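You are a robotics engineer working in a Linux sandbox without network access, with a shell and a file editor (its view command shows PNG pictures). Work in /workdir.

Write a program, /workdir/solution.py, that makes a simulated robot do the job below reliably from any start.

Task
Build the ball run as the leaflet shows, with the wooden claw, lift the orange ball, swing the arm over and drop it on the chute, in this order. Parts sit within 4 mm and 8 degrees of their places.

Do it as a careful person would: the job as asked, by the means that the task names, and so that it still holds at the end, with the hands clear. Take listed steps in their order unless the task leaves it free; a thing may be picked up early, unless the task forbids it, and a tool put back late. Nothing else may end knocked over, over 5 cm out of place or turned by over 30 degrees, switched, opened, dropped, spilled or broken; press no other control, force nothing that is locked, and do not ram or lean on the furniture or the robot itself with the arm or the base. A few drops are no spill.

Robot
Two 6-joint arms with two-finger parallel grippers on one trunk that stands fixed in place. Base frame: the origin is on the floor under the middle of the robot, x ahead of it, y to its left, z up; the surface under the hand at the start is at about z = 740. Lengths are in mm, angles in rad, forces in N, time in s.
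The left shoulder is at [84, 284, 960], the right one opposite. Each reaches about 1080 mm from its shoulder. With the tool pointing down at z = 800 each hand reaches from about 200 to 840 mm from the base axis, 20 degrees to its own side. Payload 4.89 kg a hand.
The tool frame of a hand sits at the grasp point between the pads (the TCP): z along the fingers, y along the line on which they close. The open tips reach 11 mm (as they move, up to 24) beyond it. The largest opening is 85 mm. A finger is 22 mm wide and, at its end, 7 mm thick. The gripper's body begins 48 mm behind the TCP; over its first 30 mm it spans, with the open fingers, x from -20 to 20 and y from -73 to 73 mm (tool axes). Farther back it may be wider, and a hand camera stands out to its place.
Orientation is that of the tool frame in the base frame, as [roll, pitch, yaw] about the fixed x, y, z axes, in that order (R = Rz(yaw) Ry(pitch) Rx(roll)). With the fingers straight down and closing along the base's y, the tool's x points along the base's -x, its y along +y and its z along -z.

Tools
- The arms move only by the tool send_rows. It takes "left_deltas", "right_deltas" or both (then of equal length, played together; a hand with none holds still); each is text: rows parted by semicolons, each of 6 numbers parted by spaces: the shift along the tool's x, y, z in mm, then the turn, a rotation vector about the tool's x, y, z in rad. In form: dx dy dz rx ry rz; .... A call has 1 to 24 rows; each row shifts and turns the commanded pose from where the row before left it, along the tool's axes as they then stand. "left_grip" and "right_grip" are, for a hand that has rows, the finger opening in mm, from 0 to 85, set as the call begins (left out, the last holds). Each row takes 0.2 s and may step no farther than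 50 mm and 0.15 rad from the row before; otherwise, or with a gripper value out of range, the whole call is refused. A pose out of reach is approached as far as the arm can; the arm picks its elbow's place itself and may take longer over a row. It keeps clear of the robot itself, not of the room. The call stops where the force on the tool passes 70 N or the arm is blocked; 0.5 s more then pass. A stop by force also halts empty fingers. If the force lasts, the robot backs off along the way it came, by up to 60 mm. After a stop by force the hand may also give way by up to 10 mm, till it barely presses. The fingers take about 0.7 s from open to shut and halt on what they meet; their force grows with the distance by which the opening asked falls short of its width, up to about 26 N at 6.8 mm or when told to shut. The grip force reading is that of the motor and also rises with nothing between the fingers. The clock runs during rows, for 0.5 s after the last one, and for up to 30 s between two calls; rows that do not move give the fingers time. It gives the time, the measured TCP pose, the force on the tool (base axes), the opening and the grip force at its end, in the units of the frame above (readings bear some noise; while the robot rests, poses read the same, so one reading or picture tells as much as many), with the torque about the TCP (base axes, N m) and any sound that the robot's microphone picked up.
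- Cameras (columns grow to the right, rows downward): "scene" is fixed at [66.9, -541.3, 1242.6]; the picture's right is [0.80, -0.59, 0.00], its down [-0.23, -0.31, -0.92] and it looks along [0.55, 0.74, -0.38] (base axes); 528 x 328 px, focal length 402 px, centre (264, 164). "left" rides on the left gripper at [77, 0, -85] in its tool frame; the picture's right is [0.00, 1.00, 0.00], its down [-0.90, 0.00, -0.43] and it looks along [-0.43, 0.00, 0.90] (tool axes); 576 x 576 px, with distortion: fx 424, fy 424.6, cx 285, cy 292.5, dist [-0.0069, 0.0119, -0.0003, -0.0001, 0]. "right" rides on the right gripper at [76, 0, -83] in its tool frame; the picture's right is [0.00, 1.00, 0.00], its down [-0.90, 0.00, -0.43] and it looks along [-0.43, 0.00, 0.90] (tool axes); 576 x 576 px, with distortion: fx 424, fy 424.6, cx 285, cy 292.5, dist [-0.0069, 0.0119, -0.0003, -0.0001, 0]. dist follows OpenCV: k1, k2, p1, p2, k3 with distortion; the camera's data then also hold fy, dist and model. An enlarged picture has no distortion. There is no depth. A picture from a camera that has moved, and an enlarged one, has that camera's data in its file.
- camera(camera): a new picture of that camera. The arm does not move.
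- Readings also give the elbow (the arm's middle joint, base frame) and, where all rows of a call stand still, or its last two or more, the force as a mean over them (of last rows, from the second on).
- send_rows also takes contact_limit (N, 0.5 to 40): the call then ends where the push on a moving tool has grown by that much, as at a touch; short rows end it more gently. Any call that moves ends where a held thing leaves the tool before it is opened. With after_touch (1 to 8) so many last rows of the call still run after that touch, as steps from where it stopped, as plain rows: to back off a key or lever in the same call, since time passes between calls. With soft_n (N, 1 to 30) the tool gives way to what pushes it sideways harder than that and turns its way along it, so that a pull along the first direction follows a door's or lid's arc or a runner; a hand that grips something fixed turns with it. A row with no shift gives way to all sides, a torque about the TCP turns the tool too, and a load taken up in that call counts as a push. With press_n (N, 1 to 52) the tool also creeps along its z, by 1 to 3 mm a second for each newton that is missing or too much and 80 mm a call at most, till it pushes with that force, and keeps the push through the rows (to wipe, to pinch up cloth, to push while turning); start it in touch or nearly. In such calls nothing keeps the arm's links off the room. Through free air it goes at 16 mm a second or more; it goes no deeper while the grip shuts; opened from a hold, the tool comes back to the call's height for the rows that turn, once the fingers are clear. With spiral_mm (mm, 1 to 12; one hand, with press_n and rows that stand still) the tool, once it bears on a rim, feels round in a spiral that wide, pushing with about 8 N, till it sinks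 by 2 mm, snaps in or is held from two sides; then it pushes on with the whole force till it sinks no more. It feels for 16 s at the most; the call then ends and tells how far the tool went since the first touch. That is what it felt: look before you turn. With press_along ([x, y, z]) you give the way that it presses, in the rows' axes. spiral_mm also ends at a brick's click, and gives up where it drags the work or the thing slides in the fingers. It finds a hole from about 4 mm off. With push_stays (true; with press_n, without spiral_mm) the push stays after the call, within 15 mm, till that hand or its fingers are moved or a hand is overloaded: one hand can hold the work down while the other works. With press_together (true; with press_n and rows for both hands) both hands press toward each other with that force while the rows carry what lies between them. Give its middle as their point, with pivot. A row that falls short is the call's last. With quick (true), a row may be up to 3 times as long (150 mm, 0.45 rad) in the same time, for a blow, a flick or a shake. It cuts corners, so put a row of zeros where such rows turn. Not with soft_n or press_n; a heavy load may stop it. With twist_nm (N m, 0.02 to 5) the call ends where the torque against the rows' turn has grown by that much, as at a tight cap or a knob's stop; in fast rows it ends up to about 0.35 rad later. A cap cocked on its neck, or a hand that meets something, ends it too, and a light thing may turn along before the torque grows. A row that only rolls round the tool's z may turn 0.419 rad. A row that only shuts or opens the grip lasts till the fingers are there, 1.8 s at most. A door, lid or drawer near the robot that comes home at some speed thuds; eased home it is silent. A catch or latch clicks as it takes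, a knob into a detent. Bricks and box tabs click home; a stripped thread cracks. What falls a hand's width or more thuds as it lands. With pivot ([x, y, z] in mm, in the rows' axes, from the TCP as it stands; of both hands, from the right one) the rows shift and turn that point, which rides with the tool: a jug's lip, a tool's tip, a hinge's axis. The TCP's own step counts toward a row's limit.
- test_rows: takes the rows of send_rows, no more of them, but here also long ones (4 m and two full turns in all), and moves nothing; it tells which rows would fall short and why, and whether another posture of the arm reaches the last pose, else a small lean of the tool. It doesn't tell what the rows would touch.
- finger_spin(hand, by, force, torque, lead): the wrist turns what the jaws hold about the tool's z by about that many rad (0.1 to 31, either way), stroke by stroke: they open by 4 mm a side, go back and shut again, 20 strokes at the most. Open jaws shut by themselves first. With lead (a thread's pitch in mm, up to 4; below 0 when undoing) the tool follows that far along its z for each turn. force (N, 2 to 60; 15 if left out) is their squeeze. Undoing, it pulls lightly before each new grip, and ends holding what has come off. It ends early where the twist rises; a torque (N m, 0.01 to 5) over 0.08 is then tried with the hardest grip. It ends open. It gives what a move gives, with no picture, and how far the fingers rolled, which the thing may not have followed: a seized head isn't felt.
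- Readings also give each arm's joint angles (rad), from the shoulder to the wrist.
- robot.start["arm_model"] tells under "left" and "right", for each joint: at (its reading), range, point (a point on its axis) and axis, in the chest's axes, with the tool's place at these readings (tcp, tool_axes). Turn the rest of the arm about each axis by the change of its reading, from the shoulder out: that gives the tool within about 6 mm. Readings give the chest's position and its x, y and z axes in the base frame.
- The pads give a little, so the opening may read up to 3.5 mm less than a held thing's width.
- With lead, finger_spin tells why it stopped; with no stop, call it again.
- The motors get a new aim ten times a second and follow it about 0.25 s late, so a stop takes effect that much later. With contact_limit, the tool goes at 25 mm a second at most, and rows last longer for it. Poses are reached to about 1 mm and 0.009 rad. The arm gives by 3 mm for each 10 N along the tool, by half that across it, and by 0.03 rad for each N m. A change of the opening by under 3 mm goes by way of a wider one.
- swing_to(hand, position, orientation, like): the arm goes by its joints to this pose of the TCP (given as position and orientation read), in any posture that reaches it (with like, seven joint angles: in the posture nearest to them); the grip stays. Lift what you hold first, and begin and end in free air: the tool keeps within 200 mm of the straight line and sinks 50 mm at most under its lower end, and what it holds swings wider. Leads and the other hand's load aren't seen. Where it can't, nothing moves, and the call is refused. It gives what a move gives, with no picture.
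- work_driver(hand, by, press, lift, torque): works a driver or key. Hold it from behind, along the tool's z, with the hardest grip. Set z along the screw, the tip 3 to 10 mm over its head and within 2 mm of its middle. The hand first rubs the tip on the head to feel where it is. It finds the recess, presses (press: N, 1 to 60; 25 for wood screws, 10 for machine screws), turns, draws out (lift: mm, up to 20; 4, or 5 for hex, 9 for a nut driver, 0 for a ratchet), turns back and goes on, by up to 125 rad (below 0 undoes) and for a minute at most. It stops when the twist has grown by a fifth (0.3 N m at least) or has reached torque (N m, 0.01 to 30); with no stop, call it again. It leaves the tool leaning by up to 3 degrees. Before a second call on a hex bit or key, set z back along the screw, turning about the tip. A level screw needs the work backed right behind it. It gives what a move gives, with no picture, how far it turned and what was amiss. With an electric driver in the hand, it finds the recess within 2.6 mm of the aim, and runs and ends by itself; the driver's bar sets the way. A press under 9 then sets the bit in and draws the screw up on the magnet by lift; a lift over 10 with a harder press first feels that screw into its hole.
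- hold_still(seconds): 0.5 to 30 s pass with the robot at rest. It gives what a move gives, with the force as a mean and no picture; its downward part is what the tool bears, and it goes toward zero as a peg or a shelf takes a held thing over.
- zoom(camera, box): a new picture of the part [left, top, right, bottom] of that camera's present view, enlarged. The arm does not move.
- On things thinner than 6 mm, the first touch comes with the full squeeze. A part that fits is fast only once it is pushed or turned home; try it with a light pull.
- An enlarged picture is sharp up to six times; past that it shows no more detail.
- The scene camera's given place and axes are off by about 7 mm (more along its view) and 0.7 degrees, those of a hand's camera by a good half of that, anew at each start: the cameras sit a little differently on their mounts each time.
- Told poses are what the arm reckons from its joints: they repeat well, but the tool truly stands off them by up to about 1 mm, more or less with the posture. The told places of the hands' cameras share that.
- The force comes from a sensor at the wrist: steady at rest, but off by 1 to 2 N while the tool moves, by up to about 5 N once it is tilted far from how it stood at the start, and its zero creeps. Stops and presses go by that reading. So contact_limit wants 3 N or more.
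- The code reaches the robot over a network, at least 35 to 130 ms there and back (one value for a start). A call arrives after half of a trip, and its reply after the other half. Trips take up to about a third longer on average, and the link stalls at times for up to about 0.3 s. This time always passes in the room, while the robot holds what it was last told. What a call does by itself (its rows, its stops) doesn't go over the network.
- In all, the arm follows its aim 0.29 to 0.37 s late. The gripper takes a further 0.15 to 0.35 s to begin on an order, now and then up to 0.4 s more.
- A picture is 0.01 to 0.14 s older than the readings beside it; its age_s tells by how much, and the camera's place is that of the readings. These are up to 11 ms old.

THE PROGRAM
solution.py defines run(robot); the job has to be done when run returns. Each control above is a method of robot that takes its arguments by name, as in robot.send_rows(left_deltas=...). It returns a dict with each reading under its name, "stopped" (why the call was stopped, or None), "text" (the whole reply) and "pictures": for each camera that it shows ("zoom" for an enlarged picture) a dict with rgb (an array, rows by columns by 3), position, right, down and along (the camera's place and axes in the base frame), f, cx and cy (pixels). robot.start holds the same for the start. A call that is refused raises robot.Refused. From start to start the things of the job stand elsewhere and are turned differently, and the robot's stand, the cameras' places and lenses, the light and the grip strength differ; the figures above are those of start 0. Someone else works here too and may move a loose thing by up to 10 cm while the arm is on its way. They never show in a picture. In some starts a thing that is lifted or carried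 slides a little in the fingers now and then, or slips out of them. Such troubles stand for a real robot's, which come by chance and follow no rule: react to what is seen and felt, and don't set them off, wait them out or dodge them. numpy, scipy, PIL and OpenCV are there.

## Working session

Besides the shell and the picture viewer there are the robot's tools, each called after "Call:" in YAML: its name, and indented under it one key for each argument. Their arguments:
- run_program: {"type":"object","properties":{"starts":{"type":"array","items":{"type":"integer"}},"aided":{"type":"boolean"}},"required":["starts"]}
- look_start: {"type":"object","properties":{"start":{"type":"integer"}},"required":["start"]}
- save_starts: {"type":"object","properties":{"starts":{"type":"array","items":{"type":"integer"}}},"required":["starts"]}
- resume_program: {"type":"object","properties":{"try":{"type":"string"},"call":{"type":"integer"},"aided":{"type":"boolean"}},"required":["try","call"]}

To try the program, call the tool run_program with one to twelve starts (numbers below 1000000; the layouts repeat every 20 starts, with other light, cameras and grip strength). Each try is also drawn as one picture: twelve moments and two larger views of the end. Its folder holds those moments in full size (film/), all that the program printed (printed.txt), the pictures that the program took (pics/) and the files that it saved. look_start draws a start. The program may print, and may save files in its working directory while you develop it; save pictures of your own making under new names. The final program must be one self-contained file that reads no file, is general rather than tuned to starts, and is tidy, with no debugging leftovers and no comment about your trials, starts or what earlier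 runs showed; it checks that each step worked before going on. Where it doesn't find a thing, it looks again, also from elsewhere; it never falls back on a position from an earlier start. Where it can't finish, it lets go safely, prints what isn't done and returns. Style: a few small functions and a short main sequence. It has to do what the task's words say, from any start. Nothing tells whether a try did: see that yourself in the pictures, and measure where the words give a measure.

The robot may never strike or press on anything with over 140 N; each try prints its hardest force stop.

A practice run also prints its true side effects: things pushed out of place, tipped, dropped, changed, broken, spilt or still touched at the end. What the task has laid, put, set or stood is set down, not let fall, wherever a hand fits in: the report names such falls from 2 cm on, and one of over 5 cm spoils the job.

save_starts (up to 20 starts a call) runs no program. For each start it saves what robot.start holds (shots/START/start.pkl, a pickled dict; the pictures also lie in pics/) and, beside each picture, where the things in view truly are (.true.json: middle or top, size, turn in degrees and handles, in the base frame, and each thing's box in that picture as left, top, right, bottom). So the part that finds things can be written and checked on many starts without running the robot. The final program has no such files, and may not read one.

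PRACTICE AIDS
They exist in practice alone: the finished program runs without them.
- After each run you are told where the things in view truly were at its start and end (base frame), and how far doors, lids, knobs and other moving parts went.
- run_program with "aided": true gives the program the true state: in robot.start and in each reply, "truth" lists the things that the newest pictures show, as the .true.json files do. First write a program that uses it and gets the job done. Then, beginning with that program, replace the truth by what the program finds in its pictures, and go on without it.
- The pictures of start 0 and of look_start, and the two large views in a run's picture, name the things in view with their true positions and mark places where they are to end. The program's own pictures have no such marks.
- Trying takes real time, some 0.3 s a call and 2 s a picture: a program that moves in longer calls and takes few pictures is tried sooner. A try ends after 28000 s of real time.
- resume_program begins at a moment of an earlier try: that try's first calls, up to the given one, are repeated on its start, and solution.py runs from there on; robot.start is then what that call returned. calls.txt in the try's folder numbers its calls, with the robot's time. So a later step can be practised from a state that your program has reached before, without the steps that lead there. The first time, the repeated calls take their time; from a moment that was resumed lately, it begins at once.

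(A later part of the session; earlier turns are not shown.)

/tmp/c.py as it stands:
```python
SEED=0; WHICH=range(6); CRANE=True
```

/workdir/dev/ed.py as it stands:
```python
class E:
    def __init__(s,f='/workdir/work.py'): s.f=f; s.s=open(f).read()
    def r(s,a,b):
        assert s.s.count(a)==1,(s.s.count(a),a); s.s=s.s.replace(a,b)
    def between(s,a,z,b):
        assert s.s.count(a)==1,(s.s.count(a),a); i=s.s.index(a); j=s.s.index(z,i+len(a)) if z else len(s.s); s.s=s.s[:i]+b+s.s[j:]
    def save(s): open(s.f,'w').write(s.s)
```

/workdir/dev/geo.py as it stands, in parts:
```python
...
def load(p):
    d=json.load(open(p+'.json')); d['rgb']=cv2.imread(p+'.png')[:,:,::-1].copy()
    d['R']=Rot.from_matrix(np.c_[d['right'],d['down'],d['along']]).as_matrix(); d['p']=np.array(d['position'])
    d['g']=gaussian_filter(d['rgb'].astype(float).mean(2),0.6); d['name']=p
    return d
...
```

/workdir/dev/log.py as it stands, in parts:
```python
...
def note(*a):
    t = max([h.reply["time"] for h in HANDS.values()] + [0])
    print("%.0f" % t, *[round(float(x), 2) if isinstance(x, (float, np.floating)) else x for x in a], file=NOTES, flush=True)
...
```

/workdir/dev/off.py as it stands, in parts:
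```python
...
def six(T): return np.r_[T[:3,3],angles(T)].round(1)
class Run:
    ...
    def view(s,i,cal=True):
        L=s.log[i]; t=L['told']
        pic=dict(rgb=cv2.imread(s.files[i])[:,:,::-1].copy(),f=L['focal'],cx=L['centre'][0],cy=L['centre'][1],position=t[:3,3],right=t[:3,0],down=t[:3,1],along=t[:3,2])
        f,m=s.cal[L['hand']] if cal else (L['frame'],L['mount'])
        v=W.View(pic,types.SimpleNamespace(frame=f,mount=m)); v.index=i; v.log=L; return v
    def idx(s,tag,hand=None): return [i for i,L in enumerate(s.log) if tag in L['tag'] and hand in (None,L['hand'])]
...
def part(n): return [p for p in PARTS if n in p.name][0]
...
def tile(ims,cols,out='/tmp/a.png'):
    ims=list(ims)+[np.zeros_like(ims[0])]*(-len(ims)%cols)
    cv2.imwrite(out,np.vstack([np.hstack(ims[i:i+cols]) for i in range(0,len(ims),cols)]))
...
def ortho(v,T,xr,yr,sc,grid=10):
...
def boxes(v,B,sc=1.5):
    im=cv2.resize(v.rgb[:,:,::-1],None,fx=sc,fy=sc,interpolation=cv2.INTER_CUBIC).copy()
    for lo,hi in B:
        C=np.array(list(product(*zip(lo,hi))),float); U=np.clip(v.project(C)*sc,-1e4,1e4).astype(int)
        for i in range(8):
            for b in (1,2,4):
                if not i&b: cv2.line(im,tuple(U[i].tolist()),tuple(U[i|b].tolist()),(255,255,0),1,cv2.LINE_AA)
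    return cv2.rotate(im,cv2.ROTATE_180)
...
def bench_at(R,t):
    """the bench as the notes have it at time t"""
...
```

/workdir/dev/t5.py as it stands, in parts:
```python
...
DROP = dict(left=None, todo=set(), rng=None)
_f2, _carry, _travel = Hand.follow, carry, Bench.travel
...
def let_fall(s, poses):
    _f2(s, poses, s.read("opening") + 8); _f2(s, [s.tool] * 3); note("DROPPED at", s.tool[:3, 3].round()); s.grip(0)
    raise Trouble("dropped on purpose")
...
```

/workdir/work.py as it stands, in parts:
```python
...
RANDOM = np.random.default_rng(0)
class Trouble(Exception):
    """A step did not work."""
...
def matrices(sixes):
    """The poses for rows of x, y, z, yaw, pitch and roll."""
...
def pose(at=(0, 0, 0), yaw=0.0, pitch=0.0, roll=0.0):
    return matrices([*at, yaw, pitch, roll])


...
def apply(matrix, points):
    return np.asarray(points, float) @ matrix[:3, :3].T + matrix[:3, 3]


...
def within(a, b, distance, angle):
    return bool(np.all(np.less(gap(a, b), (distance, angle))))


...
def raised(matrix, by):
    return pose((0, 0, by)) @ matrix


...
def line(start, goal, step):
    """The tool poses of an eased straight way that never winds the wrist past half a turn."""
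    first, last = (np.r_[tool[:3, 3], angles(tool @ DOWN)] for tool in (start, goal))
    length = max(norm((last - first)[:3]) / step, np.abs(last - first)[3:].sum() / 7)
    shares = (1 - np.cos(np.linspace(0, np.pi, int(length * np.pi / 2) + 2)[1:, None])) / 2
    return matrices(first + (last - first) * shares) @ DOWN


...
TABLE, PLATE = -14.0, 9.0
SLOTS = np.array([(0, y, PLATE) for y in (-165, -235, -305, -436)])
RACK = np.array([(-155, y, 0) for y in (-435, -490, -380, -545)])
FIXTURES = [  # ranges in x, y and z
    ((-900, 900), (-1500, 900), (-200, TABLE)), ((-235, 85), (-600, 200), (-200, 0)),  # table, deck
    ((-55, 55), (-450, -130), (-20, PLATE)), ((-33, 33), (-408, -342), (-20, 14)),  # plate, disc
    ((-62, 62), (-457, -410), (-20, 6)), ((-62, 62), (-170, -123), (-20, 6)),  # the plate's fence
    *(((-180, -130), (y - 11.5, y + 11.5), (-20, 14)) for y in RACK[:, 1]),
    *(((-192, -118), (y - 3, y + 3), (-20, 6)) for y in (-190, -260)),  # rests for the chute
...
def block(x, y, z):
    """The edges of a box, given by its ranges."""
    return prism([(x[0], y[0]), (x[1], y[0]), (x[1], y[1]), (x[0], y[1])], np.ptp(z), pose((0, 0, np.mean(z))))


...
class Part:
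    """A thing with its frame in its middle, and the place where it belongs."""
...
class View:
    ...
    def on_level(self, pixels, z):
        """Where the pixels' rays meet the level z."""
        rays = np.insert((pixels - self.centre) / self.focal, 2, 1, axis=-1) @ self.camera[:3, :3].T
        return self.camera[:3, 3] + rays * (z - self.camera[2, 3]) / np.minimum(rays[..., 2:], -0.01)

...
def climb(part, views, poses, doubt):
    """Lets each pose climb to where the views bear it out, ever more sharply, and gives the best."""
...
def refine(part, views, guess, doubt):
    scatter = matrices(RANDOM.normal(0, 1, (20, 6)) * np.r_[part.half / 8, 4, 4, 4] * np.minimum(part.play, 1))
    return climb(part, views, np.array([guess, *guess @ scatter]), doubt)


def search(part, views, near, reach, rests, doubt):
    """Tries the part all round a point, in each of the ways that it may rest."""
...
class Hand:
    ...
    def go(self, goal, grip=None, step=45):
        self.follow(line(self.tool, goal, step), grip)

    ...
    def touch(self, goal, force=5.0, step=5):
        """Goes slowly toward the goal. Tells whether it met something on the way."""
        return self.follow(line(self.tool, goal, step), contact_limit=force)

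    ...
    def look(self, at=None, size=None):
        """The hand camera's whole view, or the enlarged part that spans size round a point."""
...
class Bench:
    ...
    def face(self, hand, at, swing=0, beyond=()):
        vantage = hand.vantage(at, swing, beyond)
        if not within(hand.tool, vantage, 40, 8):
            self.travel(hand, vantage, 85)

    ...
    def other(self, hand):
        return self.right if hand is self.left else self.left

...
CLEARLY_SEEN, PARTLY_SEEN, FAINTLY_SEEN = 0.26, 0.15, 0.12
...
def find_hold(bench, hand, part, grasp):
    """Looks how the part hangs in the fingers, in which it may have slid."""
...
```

View /tmp/a.png

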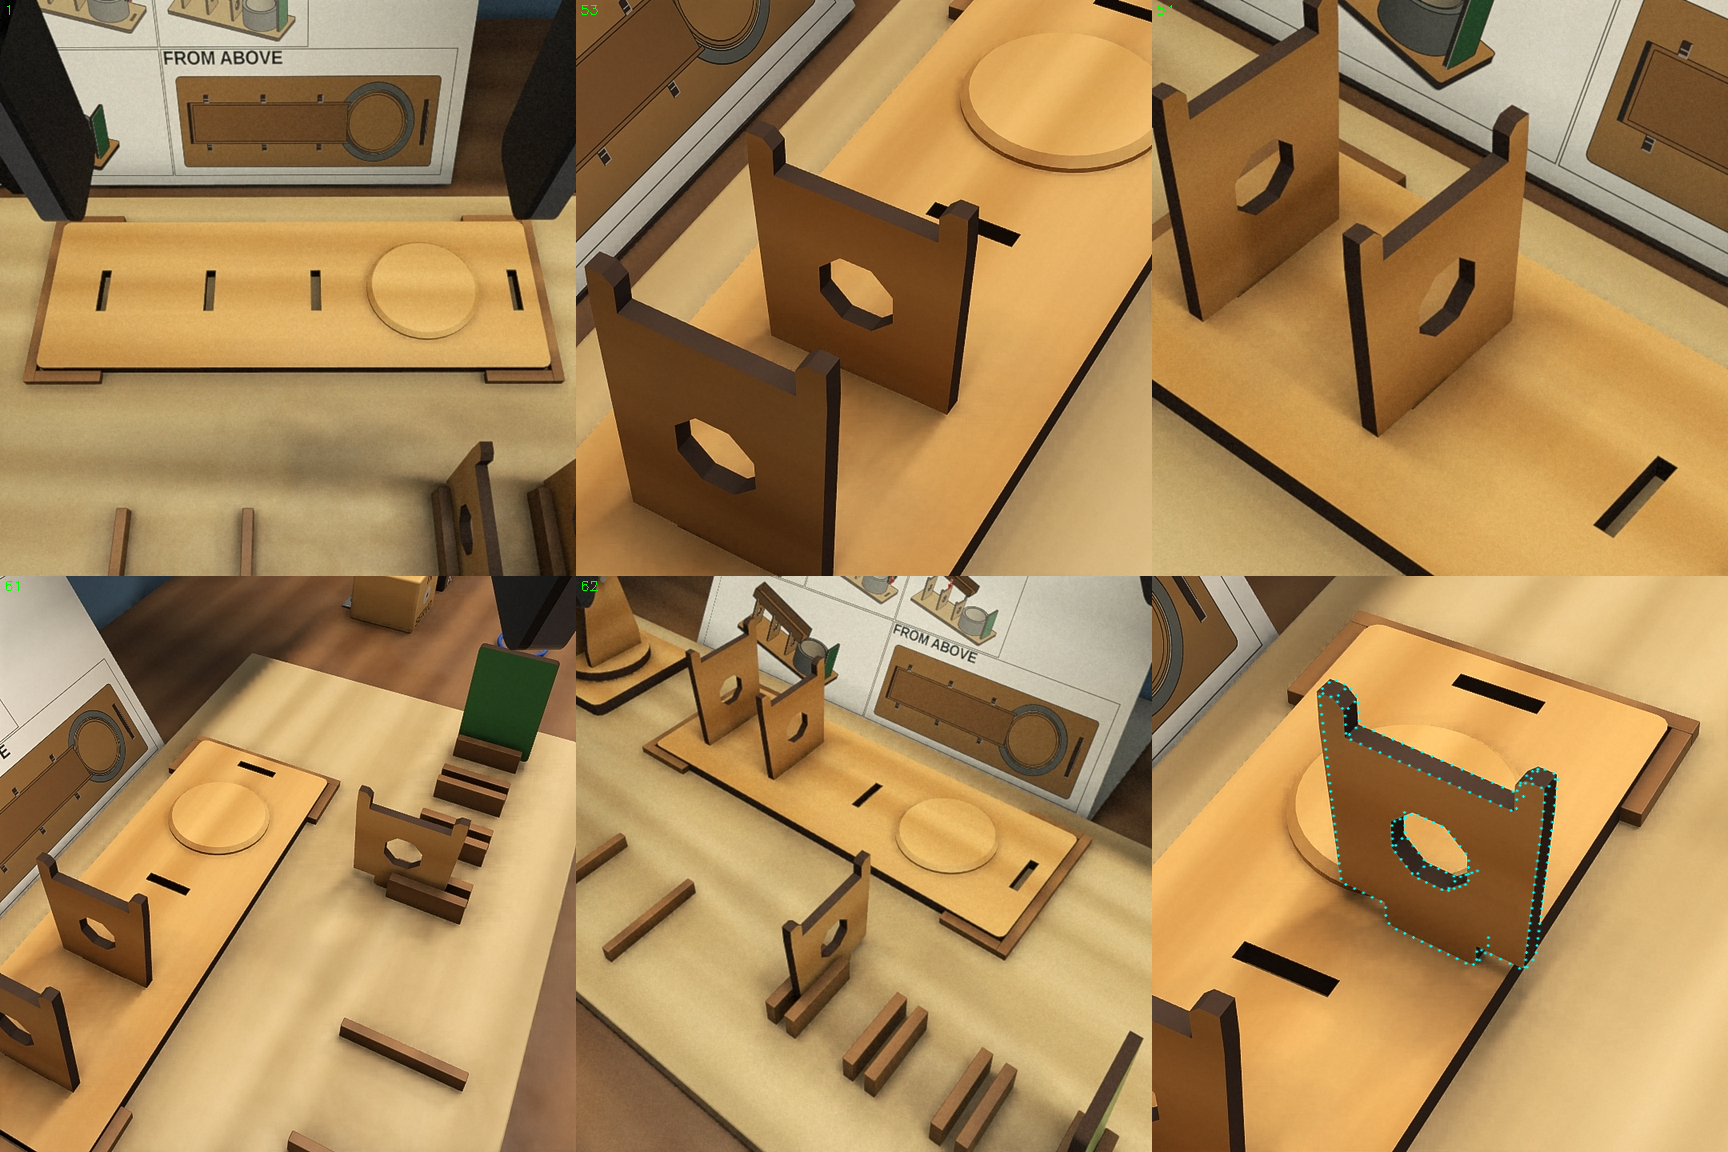

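```bash
cd /workdir; cat > /tmp/v.py <<'E'
import sys; sys.path.insert(0,'/workdir/dev')
from off import *
R=Run('runs/016_start78')
v=R.view(1); v2=R.view(2)
a=ortho(v,pose((0,0,9)),(-80,80),(-470,-390),5); b=ortho(v,pose((0,0,9)),(-80,80),(-190,-110),5)
c=ortho(v,pose((0,0,6)),(-80,80),(-470,-390),5); d=ortho(v,pose((0,0,6)),(-80,80),(-190,-110),5)
e=ortho(R.view(56),pose((0,0,14)),(-235,-75),(-460,-380),5); f=ortho(R.view(35),pose((0,0,6)),(-235,-75),(-265,-185),5)
tile([a,b,c,d,e,f],2)
E
python3 /tmp/v.py
```

```text
(no output)
```

View /tmp/a.png

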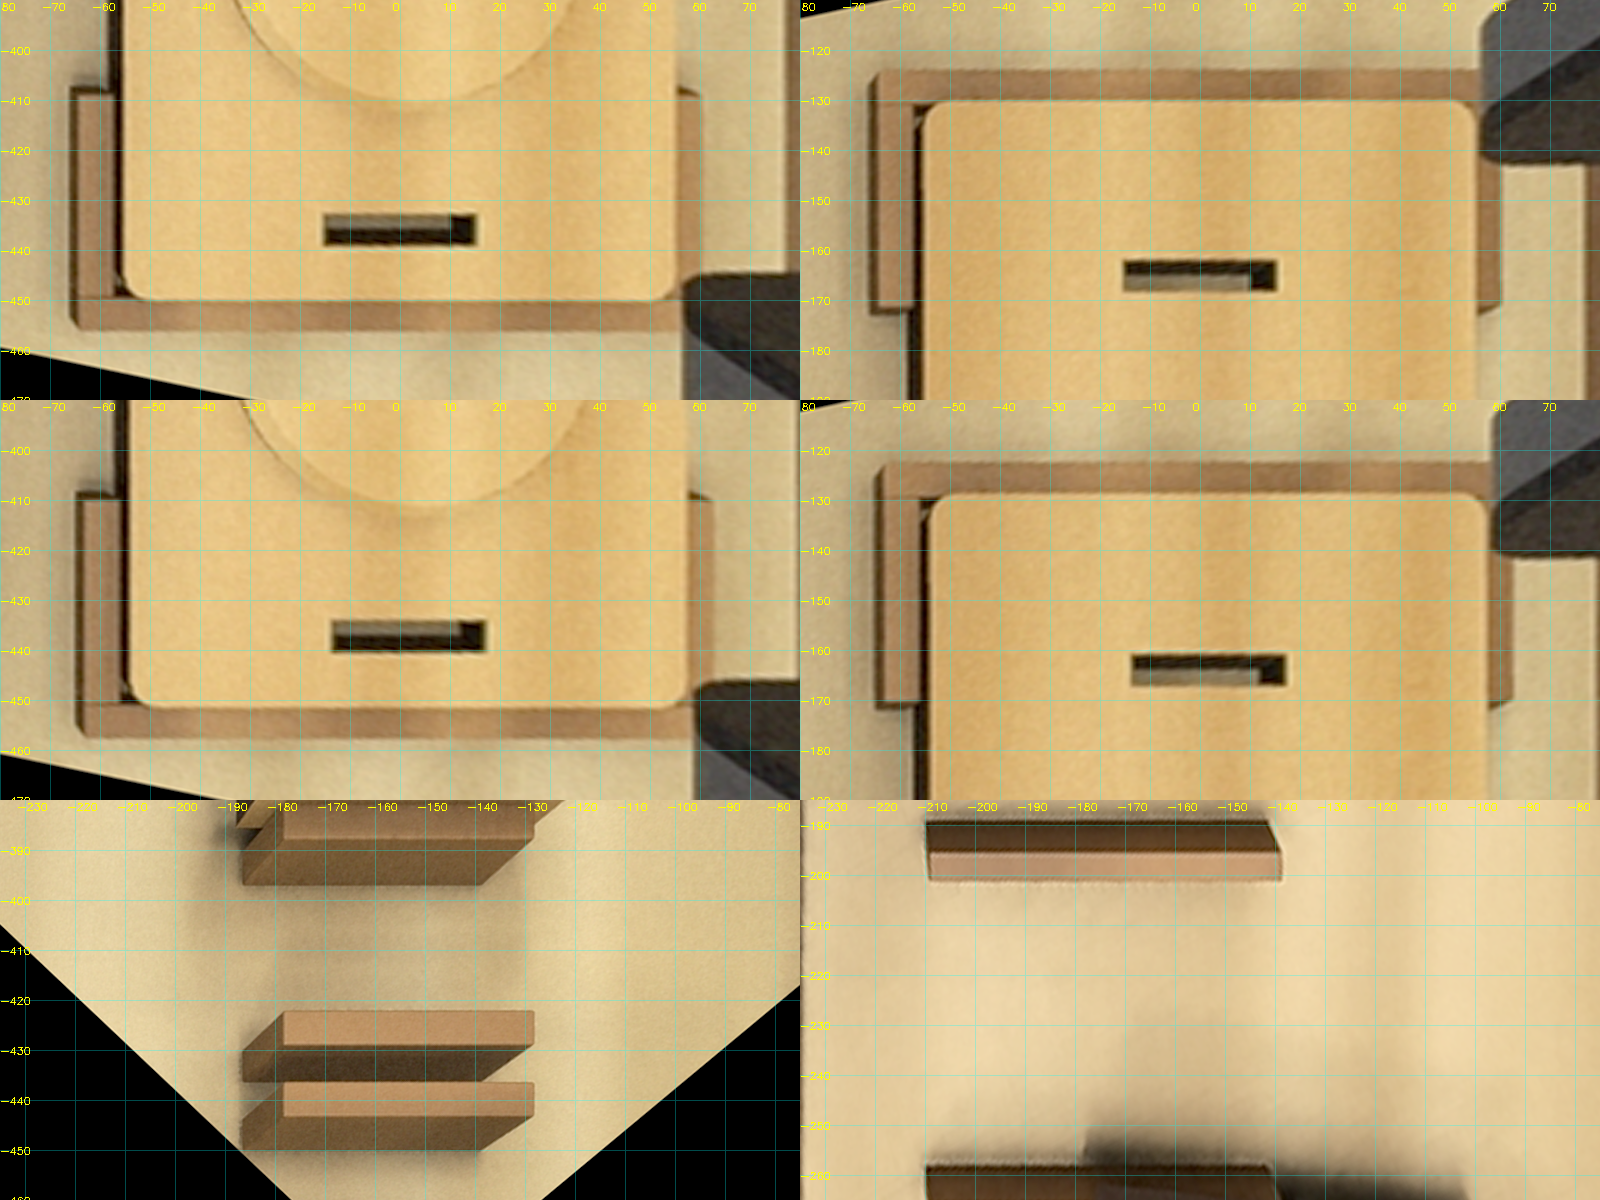

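```bash
cd /workdir; cat > /tmp/v.py <<'E'
import sys; sys.path.insert(0,'/workdir/dev')
from off import *
rest=Part('r',None,[block((-35,35),(-3,3),(-5,5))]); rest.half[:]=20
rack=Part('k',None,[block((-25,25),(3.5,10.5),(-8,8)),block((-25,25),(-10.5,-3.5),(-8,8))]); rack.half[:]=20
for p in (rest,rack): p.play[3:]=0
for s in (63,71,73,76,79):
    R=Run('runs/016_start%d'%s)
    I=[i for i in R.idx('locate/watch')][:2]; V=[R.view(i) for i in I]
    for y in (-195,-265):
        m=refine(rest,V,pose((-155,y,5)),lambda s:0); print(s,'rest',round(m.support,2),m.pose[:3,3])
    I=[i for i in R.idx('inspect/watch') if norm(R.view(i).on_level(np.array([288,288.]),40)[:2]-(-155,-380))<20][:2]; V=[R.view(i) for i in I]
    m=refine(rack,V,pose((-155,-435,8)),lambda s:0); print(s,'rack',round(m.support,2),m.pose[:3,3])
E
python3 /tmp/v.py
```

```text
63 rest 0.24 [-174.02 -195.7     5.64]
63 rest 0.21 [-175.36 -265.43    5.85]
63 rack 0.34 [-154.67 -435.29   10.01]
71 rest 0.42 [-174.89 -194.46    6.2 ]
71 rest 0.37 [-175.64 -264.46    6.08]
71 rack 0.3 [-154.53 -434.75    9.94]
73 rest 0.43 [-175.59 -195.25    5.43]
73 rest 0.38 [-174.85 -265.36    5.56]
73 rack 0.37 [-154.95 -434.94   10.29]
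76 rest 0.44 [-175.29 -195.16    5.02]
76 rest 0.37 [-174.71 -265.18    5.28]
76 rack 0.32 [-154.22 -435.08   10.28]
79 rest 0.12 [-173.48 -195.76    4.47]
79 rest 0.2 [-173.9  -266.07    4.59]
79 rack 0.31 [-154.01 -435.78    9.25]
```

```bash
cd /workdir; cat > /tmp/e.py <<'E'
import sys; sys.path.insert(0,'/workdir/dev')
from ed import E
e=E()
e.r("*(((-180, -130), (y - 11.5, y + 11.5), (-20, 14)) for y in RACK[:, 1]),","*(((-180, -130), (y - 11, y + 11), (-20, 18)) for y in RACK[:, 1]),")
e.r("*(((-192, -118), (y - 3, y + 3), (-20, 6)) for y in (-190, -260)),","*(((-210, -140), (y - 3, y + 3), (-20, 10)) for y in (-195, -265)),")
e.save()
E
python3 /tmp/e.py; cat > /tmp/v.py <<'E'
import sys; sys.path.insert(0,'/workdir/dev')
from off import *
R=Run('runs/016_start76')
I=R.idx('locate/watch'); print(I)
B=[tuple(zip(*[(b[0]),(b[1]),(max(b[2][0],0 if b[2][1]>0 else -14),b[2][1])])) for b in FIXTURES[1:16]]
tile([boxes(R.view(i),B,1.4) for i in (I[0],I[1],I[-2],I[-1])],2)
E
python3 /tmp/v.py
```

```text
[9, 10, 13, 14, 17, 18]
```

View /tmp/a.png

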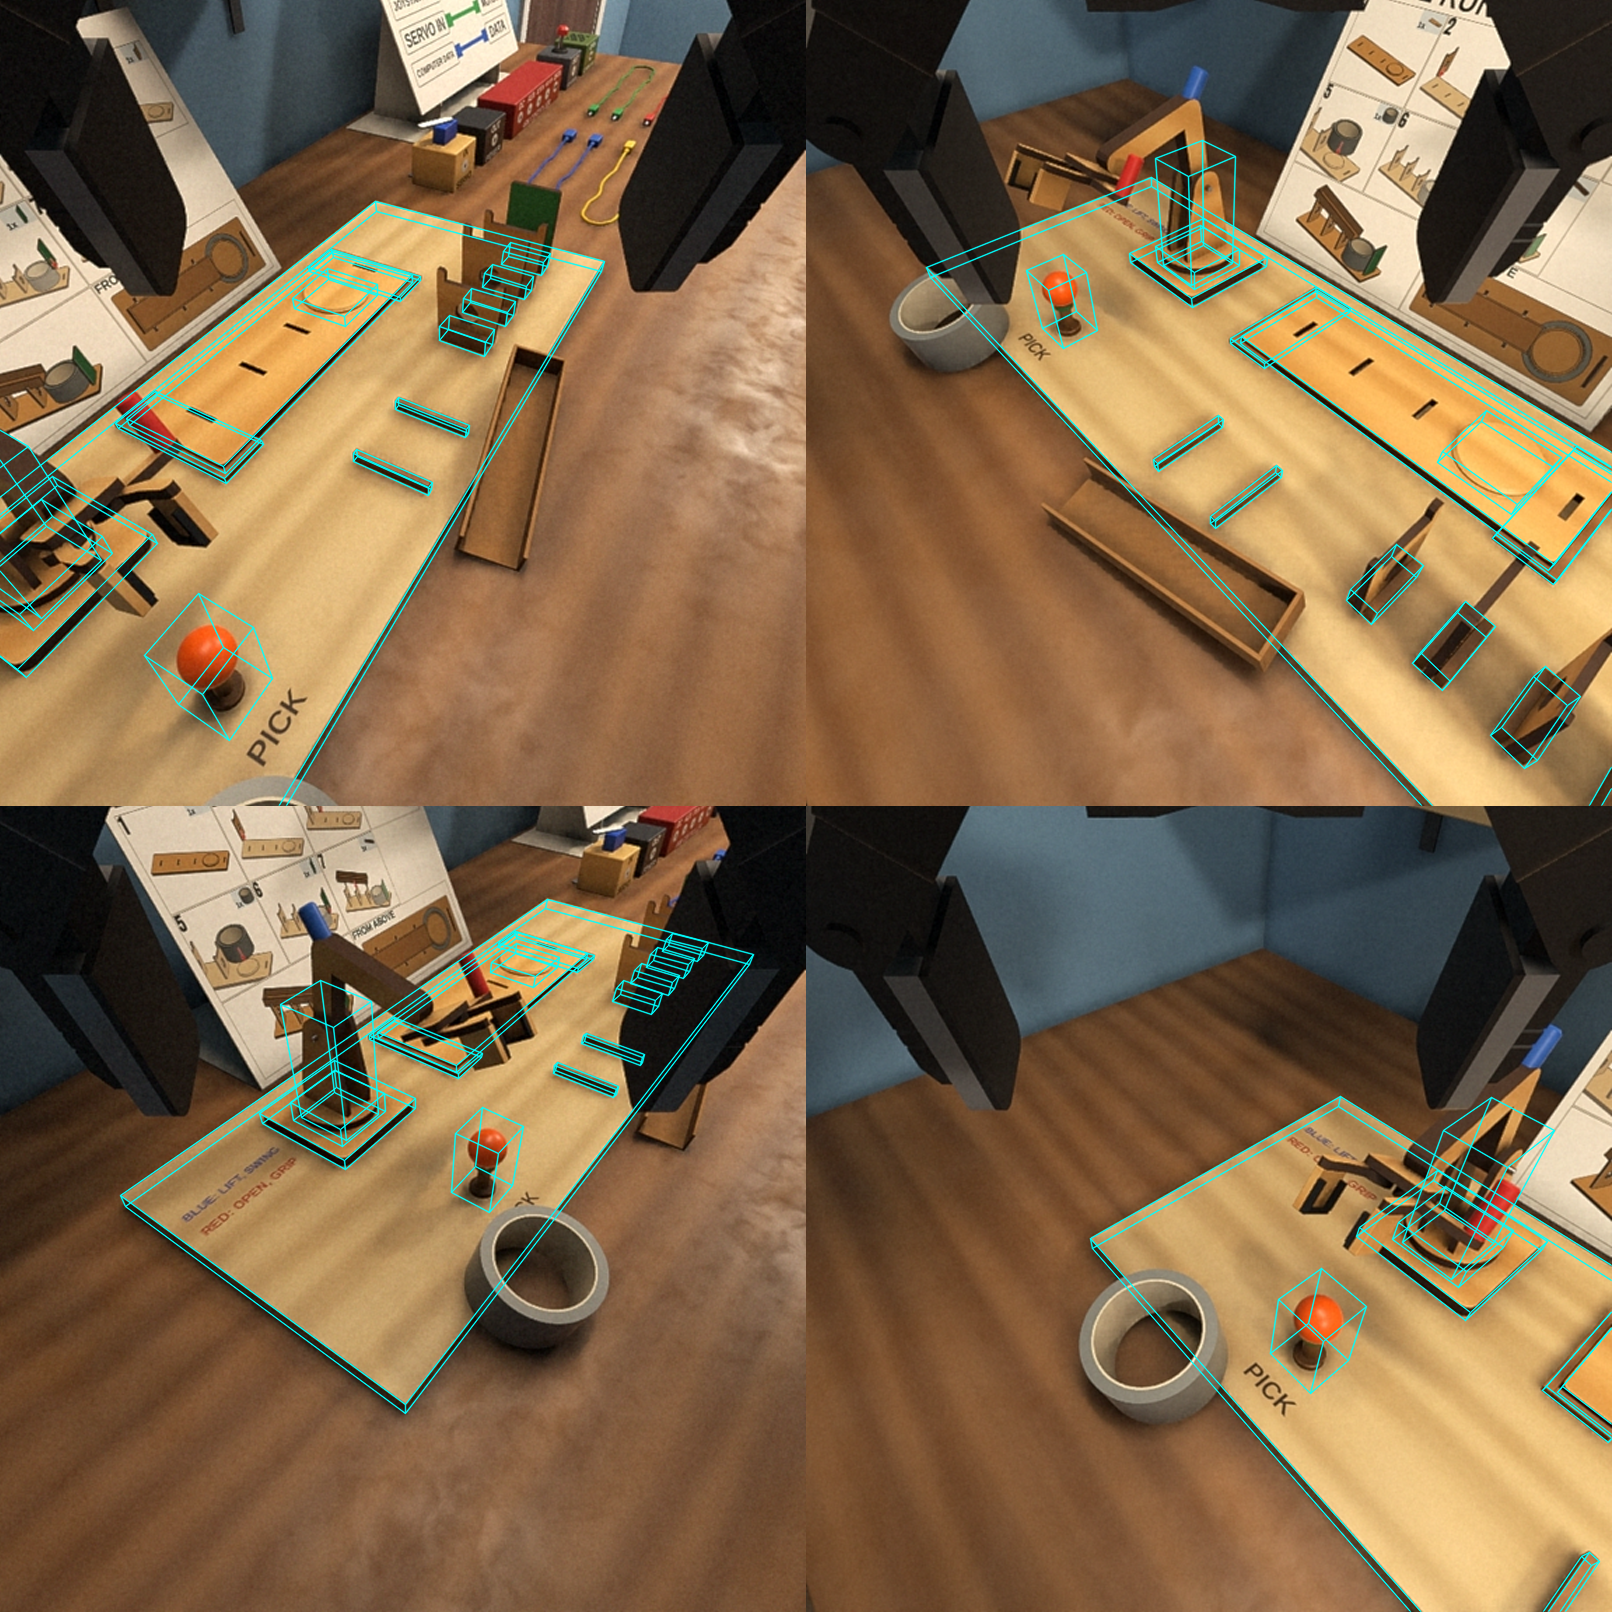

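```bash
cd /workdir; cat > /tmp/e.py <<'E'
import sys; sys.path.insert(0,'/workdir/dev')
from ed import E
e=E()
e.r("exposure = np.abs(eye) @ (part.half.min() / part.half) / norm(eye, axis=1)","exposure = np.abs(eye) @ (part.half.min() / part.half) ** 2.5 / norm(eye, axis=1)")
e.r("np.minimum(exposure / 0.45, 1)","np.minimum(exposure / 0.4, 1)")
e.r("within(self.tool, batch[-1], 4, 1.5)","within(self.tool, batch[-1], 10, 3)")
e.r('''BOOM_OUTLINE =''','''DECK = Part("deck", None, [block((-55, 55), (-450, -130), (0, PLATE)), block((-55, 55), (-55, 55), (0, 12)),
                           *(block((-210, -140), (y - 3, y + 3), (0, 10)) for y in (-195, -265)),
                           *(block((-180, -130), (y - 10.5, y + 10.5), (0, 18)) for y in RACK[:, 1])])
DECK.play *= (1, 1, 0, 1, 0, 0)
BOOM_OUTLINE =''')
e.r('''                if not within(hand.tool, stop, 3, 1):
                    hand.go(stop, grip, 30 if load else 45)
''','''                if within(hand.tool, stop, 3, 1):
                    continue
                if not load:
                    hand.go(stop, grip)
                elif hand.touch(stop, 9, 20):
                    raise Trouble(f"the {load.name} slipped or met something on its way")
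''')
e.r('''def survey(bench):''','''def realign(bench, view):
    """Makes the hands' frame follow the deck, if the view shows that it has been pushed."""
    shifts = matrices(RANDOM.normal(0, 1, (300, 6)) * RANDOM.uniform(0, 25, (300, 1)) * DECK.play)
    match = climb(DECK, [view], shifts)
    note(" deck", view.index, match.support, six(match.pose), (apply(match.pose, SLOTS) - SLOTS)[[0, 3], :2].ravel())
    if match.support > PARTLY_SEEN and norm(apply(match.pose, SLOTS) - SLOTS, axis=1).max() > 2.5:
        for hand in bench.hands:
            hand.frame = hand.frame @ match.pose


def survey(bench):''')
e.r("def climb(part, views, poses, doubt):","def climb(part, views, poses, doubt=no_doubt):")
e.r("def scorer(part, views, near, blur, doubt=lambda spots: 0):",'''def no_doubt(spots):
    return 0


def scorer(part, views, near, blur, doubt=no_doubt):''')
e.r('''        hold = find_hold(bench, hand, part, grasp)
''','''        hold = find_hold(bench, hand, part, grasp)
        realign(bench, bench.other(hand).look())
''')
e.save()
E
python3 /tmp/e.py; cat > /tmp/v.py <<'E'
import sys,time; sys.path.insert(0,'/workdir/dev')
from off import *
R=Run('runs/016_start78'); b=bench_at(R,400)
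for i in (9,10,13,14,35,36,61,62,61,62):
    t=time.time(); realign(b,R.view(i)); print('%.1f'%(time.time()-t))
for s in (71,73,79):
    R=Run('runs/016_start%d'%s); V=[R.view(i) for i in (13,14)]; p=part('roll')
    for i in (9,10): realign(b,R.view(i))
    m=search(p,V,(-170,-220,20),220,p.rests[:4],no_doubt); print(s,m.support,six(m.pose))
    b=bench_at(R,200); print(refine(p,[R.view(15),R.view(16)],b.seen[p],no_doubt).support)
E
python3 /tmp/v.py; grep -ah "inspect tape roll" runs/015_*/notes.txt | awk '{print}' | grep -av " t0 \| t0$" | cut -c1-150 | head -20
```

```text
     deck 9 0.24 [-0.5 -0.4  0.   0.1  0.   0. ] [-0.35 -0.36 -0.11 -0.36]
1.6
     deck 10 0.32 [-0.6  0.1  0.   0.1  0.   0. ] [-0.49  0.12 -0.23  0.12]
1.3
     deck 13 0.23 [-0.3 -0.4  0.   0.   0.   0. ] [-0.15 -0.36  0.03 -0.36]
1.3
     deck 14 0.34 [-0.9  0.4  0.   0.1  0.   0. ] [-0.66  0.44 -0.29  0.44]
1.3
     deck 35 0.27 [-0.5 -0.7  0.   0.   0.   0. ] [-0.48 -0.66 -0.41 -0.66]
1.3
     deck 36 0.3 [-0.7 -0.1  0.  -0.1  0.   0. ] [-0.99 -0.12 -1.5  -0.12]
1.5
     deck 61 0.24 [18.7 30.8  0.   2.3  0.   0. ] [25.33 30.88 36.25 31.1 ]
1.5
     deck 62 0.33 [19.9 31.5  0.   2.   0.   0. ] [25.75 31.61 35.33 31.78]
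1.4
     deck 61 0.25 [18.8 30.6  0.   2.3  0.   0. ] [25.38 30.76 36.17 30.97]
1.4
     deck 62 0.33 [20.3 31.3  0.   1.9  0.   0. ] [25.89 31.37 35.07 31.52]
1.4
     deck 9 0.24 [ 0.1 -0.5  0.  -0.1  0.   0. ] [-0.11 -0.5  -0.45 -0.5 ]
     deck 10 0.35 [ 0.9  0.7  0.  -0.1  0.   0. ] [0.61 0.7  0.11 0.7 ]
71 0.1612281141589485 [-268.7  -10.2   33.5   93.3    0.1   77.4]
0.07549718859635095
     deck 9 0.23 [-0.1 -0.6  0.   0.   0.   0. ] [-0.11 -0.59 -0.1  -0.59]
     deck 10 0.35 [ 0.3  0.3  0.  -0.   0.   0. ] [0.19 0.27 0.02 0.27]
73 0.07977593842691488 [ -45.2 -365.2   45.2  -89.3    0.2  108.6]
0.005272175773723582
     deck 9 0.19 [-0.8  0.5  0.   0.2  0.   0. ] [-0.24  0.5   0.66  0.5 ]
     deck 10 0.34 [-0.  -1.2  0.  -0.   0.   0. ] [-0.06 -1.24 -0.15 -1.24]
79 0.07332786308873397 [-184.4 -236.8   38.6   96.2   -0.3   96.8]
85 inspect tape roll 15 0.48 [-270.3  -65.8   17.6   -0.   -10.1    0. ] TRUE [-270  -65   18] y-163 t10
89 inspect tape roll 15 0.09 [ -68.7 -252.6   79.3    1.6   67.8    3.6] TRUE [-184  212   22] y-85 t15
112 inspect tape roll 19 0.56 [-184.7  211.8   22.1   -0.4   -0.2  -15.1] TRUE [-184  212   22] y-85 t15
1341 inspect tape roll 175 0.57 [-184.2  215.2   21.6   -0.3   -0.3  -14.4] TRUE [-183  215   21] y-85 t14
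1480 inspect tape roll 193 0.04 [ -67.7 -345.7   56.7   -2.1    1.7   19.4] TRUE [-136 -351   34] y-132 t12
1492 inspect tape roll 197 0.52 [-135.1 -352.    33.4    0.6    9.    -8.5] TRUE [-136 -351   34] y-132 t12
86 inspect tape roll 15 0.06 [ -61.4 -284.7   45.8    0.2   59.9   -0.1] TRUE [-253  117   20] y-73 t13
108 inspect tape roll 19 0.33 [-253.3  117.2   20.4   -0.   -12.2   -0.4] TRUE [-253  117   20] y-73 t13
1597 inspect tape roll 205 0.31 [-253.4  116.9   20.8   -0.6  -11.8   -0.2] TRUE [-254  117   20] y-73 t13
83 inspect tape roll 15 0.19 [-226.4 -102.6   39.5   -0.7   72.8   -0.5] TRUE [-190  210   22] y-172 t16
89 inspect tape roll 17 0.19 [-224.4  -97.9   33.7    0.8   72.9    0.8] TRUE [-190  210   22] y-172 t16
100 inspect tape roll 19 0.19 [-220.1 -106.6   19.1    2.    72.6    1.9] TRUE [-190  210   22] y-172 t16
123 inspect tape roll 23 0.55 [-190.4  210.1   22.5    0.1   -0.   -16. ] TRUE [-190  210   22] y-172 t16
827 inspect tape roll 135 0.54 [-190.5  209.9   22.8   -0.2   -0.1  -15.9] TRUE [-190  210   22] y-172 t16
912 inspect tape roll 145 0.04 [-200.7 -245.4  118.6    5.9   24.6   18.5] TRUE [-268 -213   18] y143 t10
929 inspect tape roll 149 0.53 [-268.4 -213.6   18.6   -0.6  -10.7    0. ] TRUE [-268 -213   18] y143 t10
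85 inspect tape roll 15 0.1 [ -53.3 -278.9   61.2   -1.4   64.7   -1.1] TRUE [-193  213   21] y-157 t15
108 inspect tape roll 19 0.33 [-193.4  212.6   19.7   -0.6    0.3  -14.4] TRUE [-193  213   21] y-157 t15
625 inspect tape roll 117 0.34 [-193.6  212.7   19.5   -0.     0.6  -14.5] TRUE [-193  213   21] y-157 t15
112 inspect tape roll 19 0.06 [-229.9 -434.7   26.3   -2.2   71.6   -3.2] TRUE [-120  211   22] y-147 t16Traceback (most recent call last):
  File "/tmp/v.py", line 10, in <module>
    b=bench_at(R,200); print(refine(p,[R.view(15),R.view(16)],b.seen[p],no_doubt).support)
                                                              ~~~~~~^^^
KeyError: <work.Roll object at 0x7f5055146a50>
```

```bash
cd /workdir; cat > /tmp/e.py <<'E'
import sys; sys.path.insert(0,'/workdir/dev')
from ed import E
e=E()
e.r('''            self.face(hand, at, swing)
        return''','''            with suppress(Trouble):
                self.face(hand, at, swing)
        return''')
e.r("hand.go(raised(hand.tool, 25), step=12)","hand.go(raised(hand.tool, LIFT), step=12)")
e.r("raised(origin, 25), raised(end","raised(origin, LIFT), raised(end")
e.r("raised(origin, 25), load","raised(origin, LIFT), load")
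e.r("raised(tools, 25)","raised(tools, LIFT)")
e.r("MOVE_COST = 6\n","MOVE_COST = 6\nLIFT = 30\n")
e.save()
e=E('/workdir/dev/t5.py')
e.r('''            k = max(int(np.searchsorted(d, DROP["left"])) - 3, 0); DROP["left"] = None
            if k: _f2(s, poses[:k])
            let_fall(s, poses[k:k + 4])''','''            k = int(np.searchsorted(d, DROP["left"])); DROP["left"] = None
            if k: _f2(s, poses[:k], **o)
            let_fall(s, line(s.tool, poses[k], 4))''')
e.r("uniform(0.05, 1.4)","uniform(0.0, 1.3)")
e.save()
E
python3 /tmp/e.py; echo 'SEED=0; WHICH=range(6); CRANE=False' > /tmp/c.py; cat work.py dev/log.py dev/t5.py /tmp/c.py > solution.py
```

```text
(no output)
```

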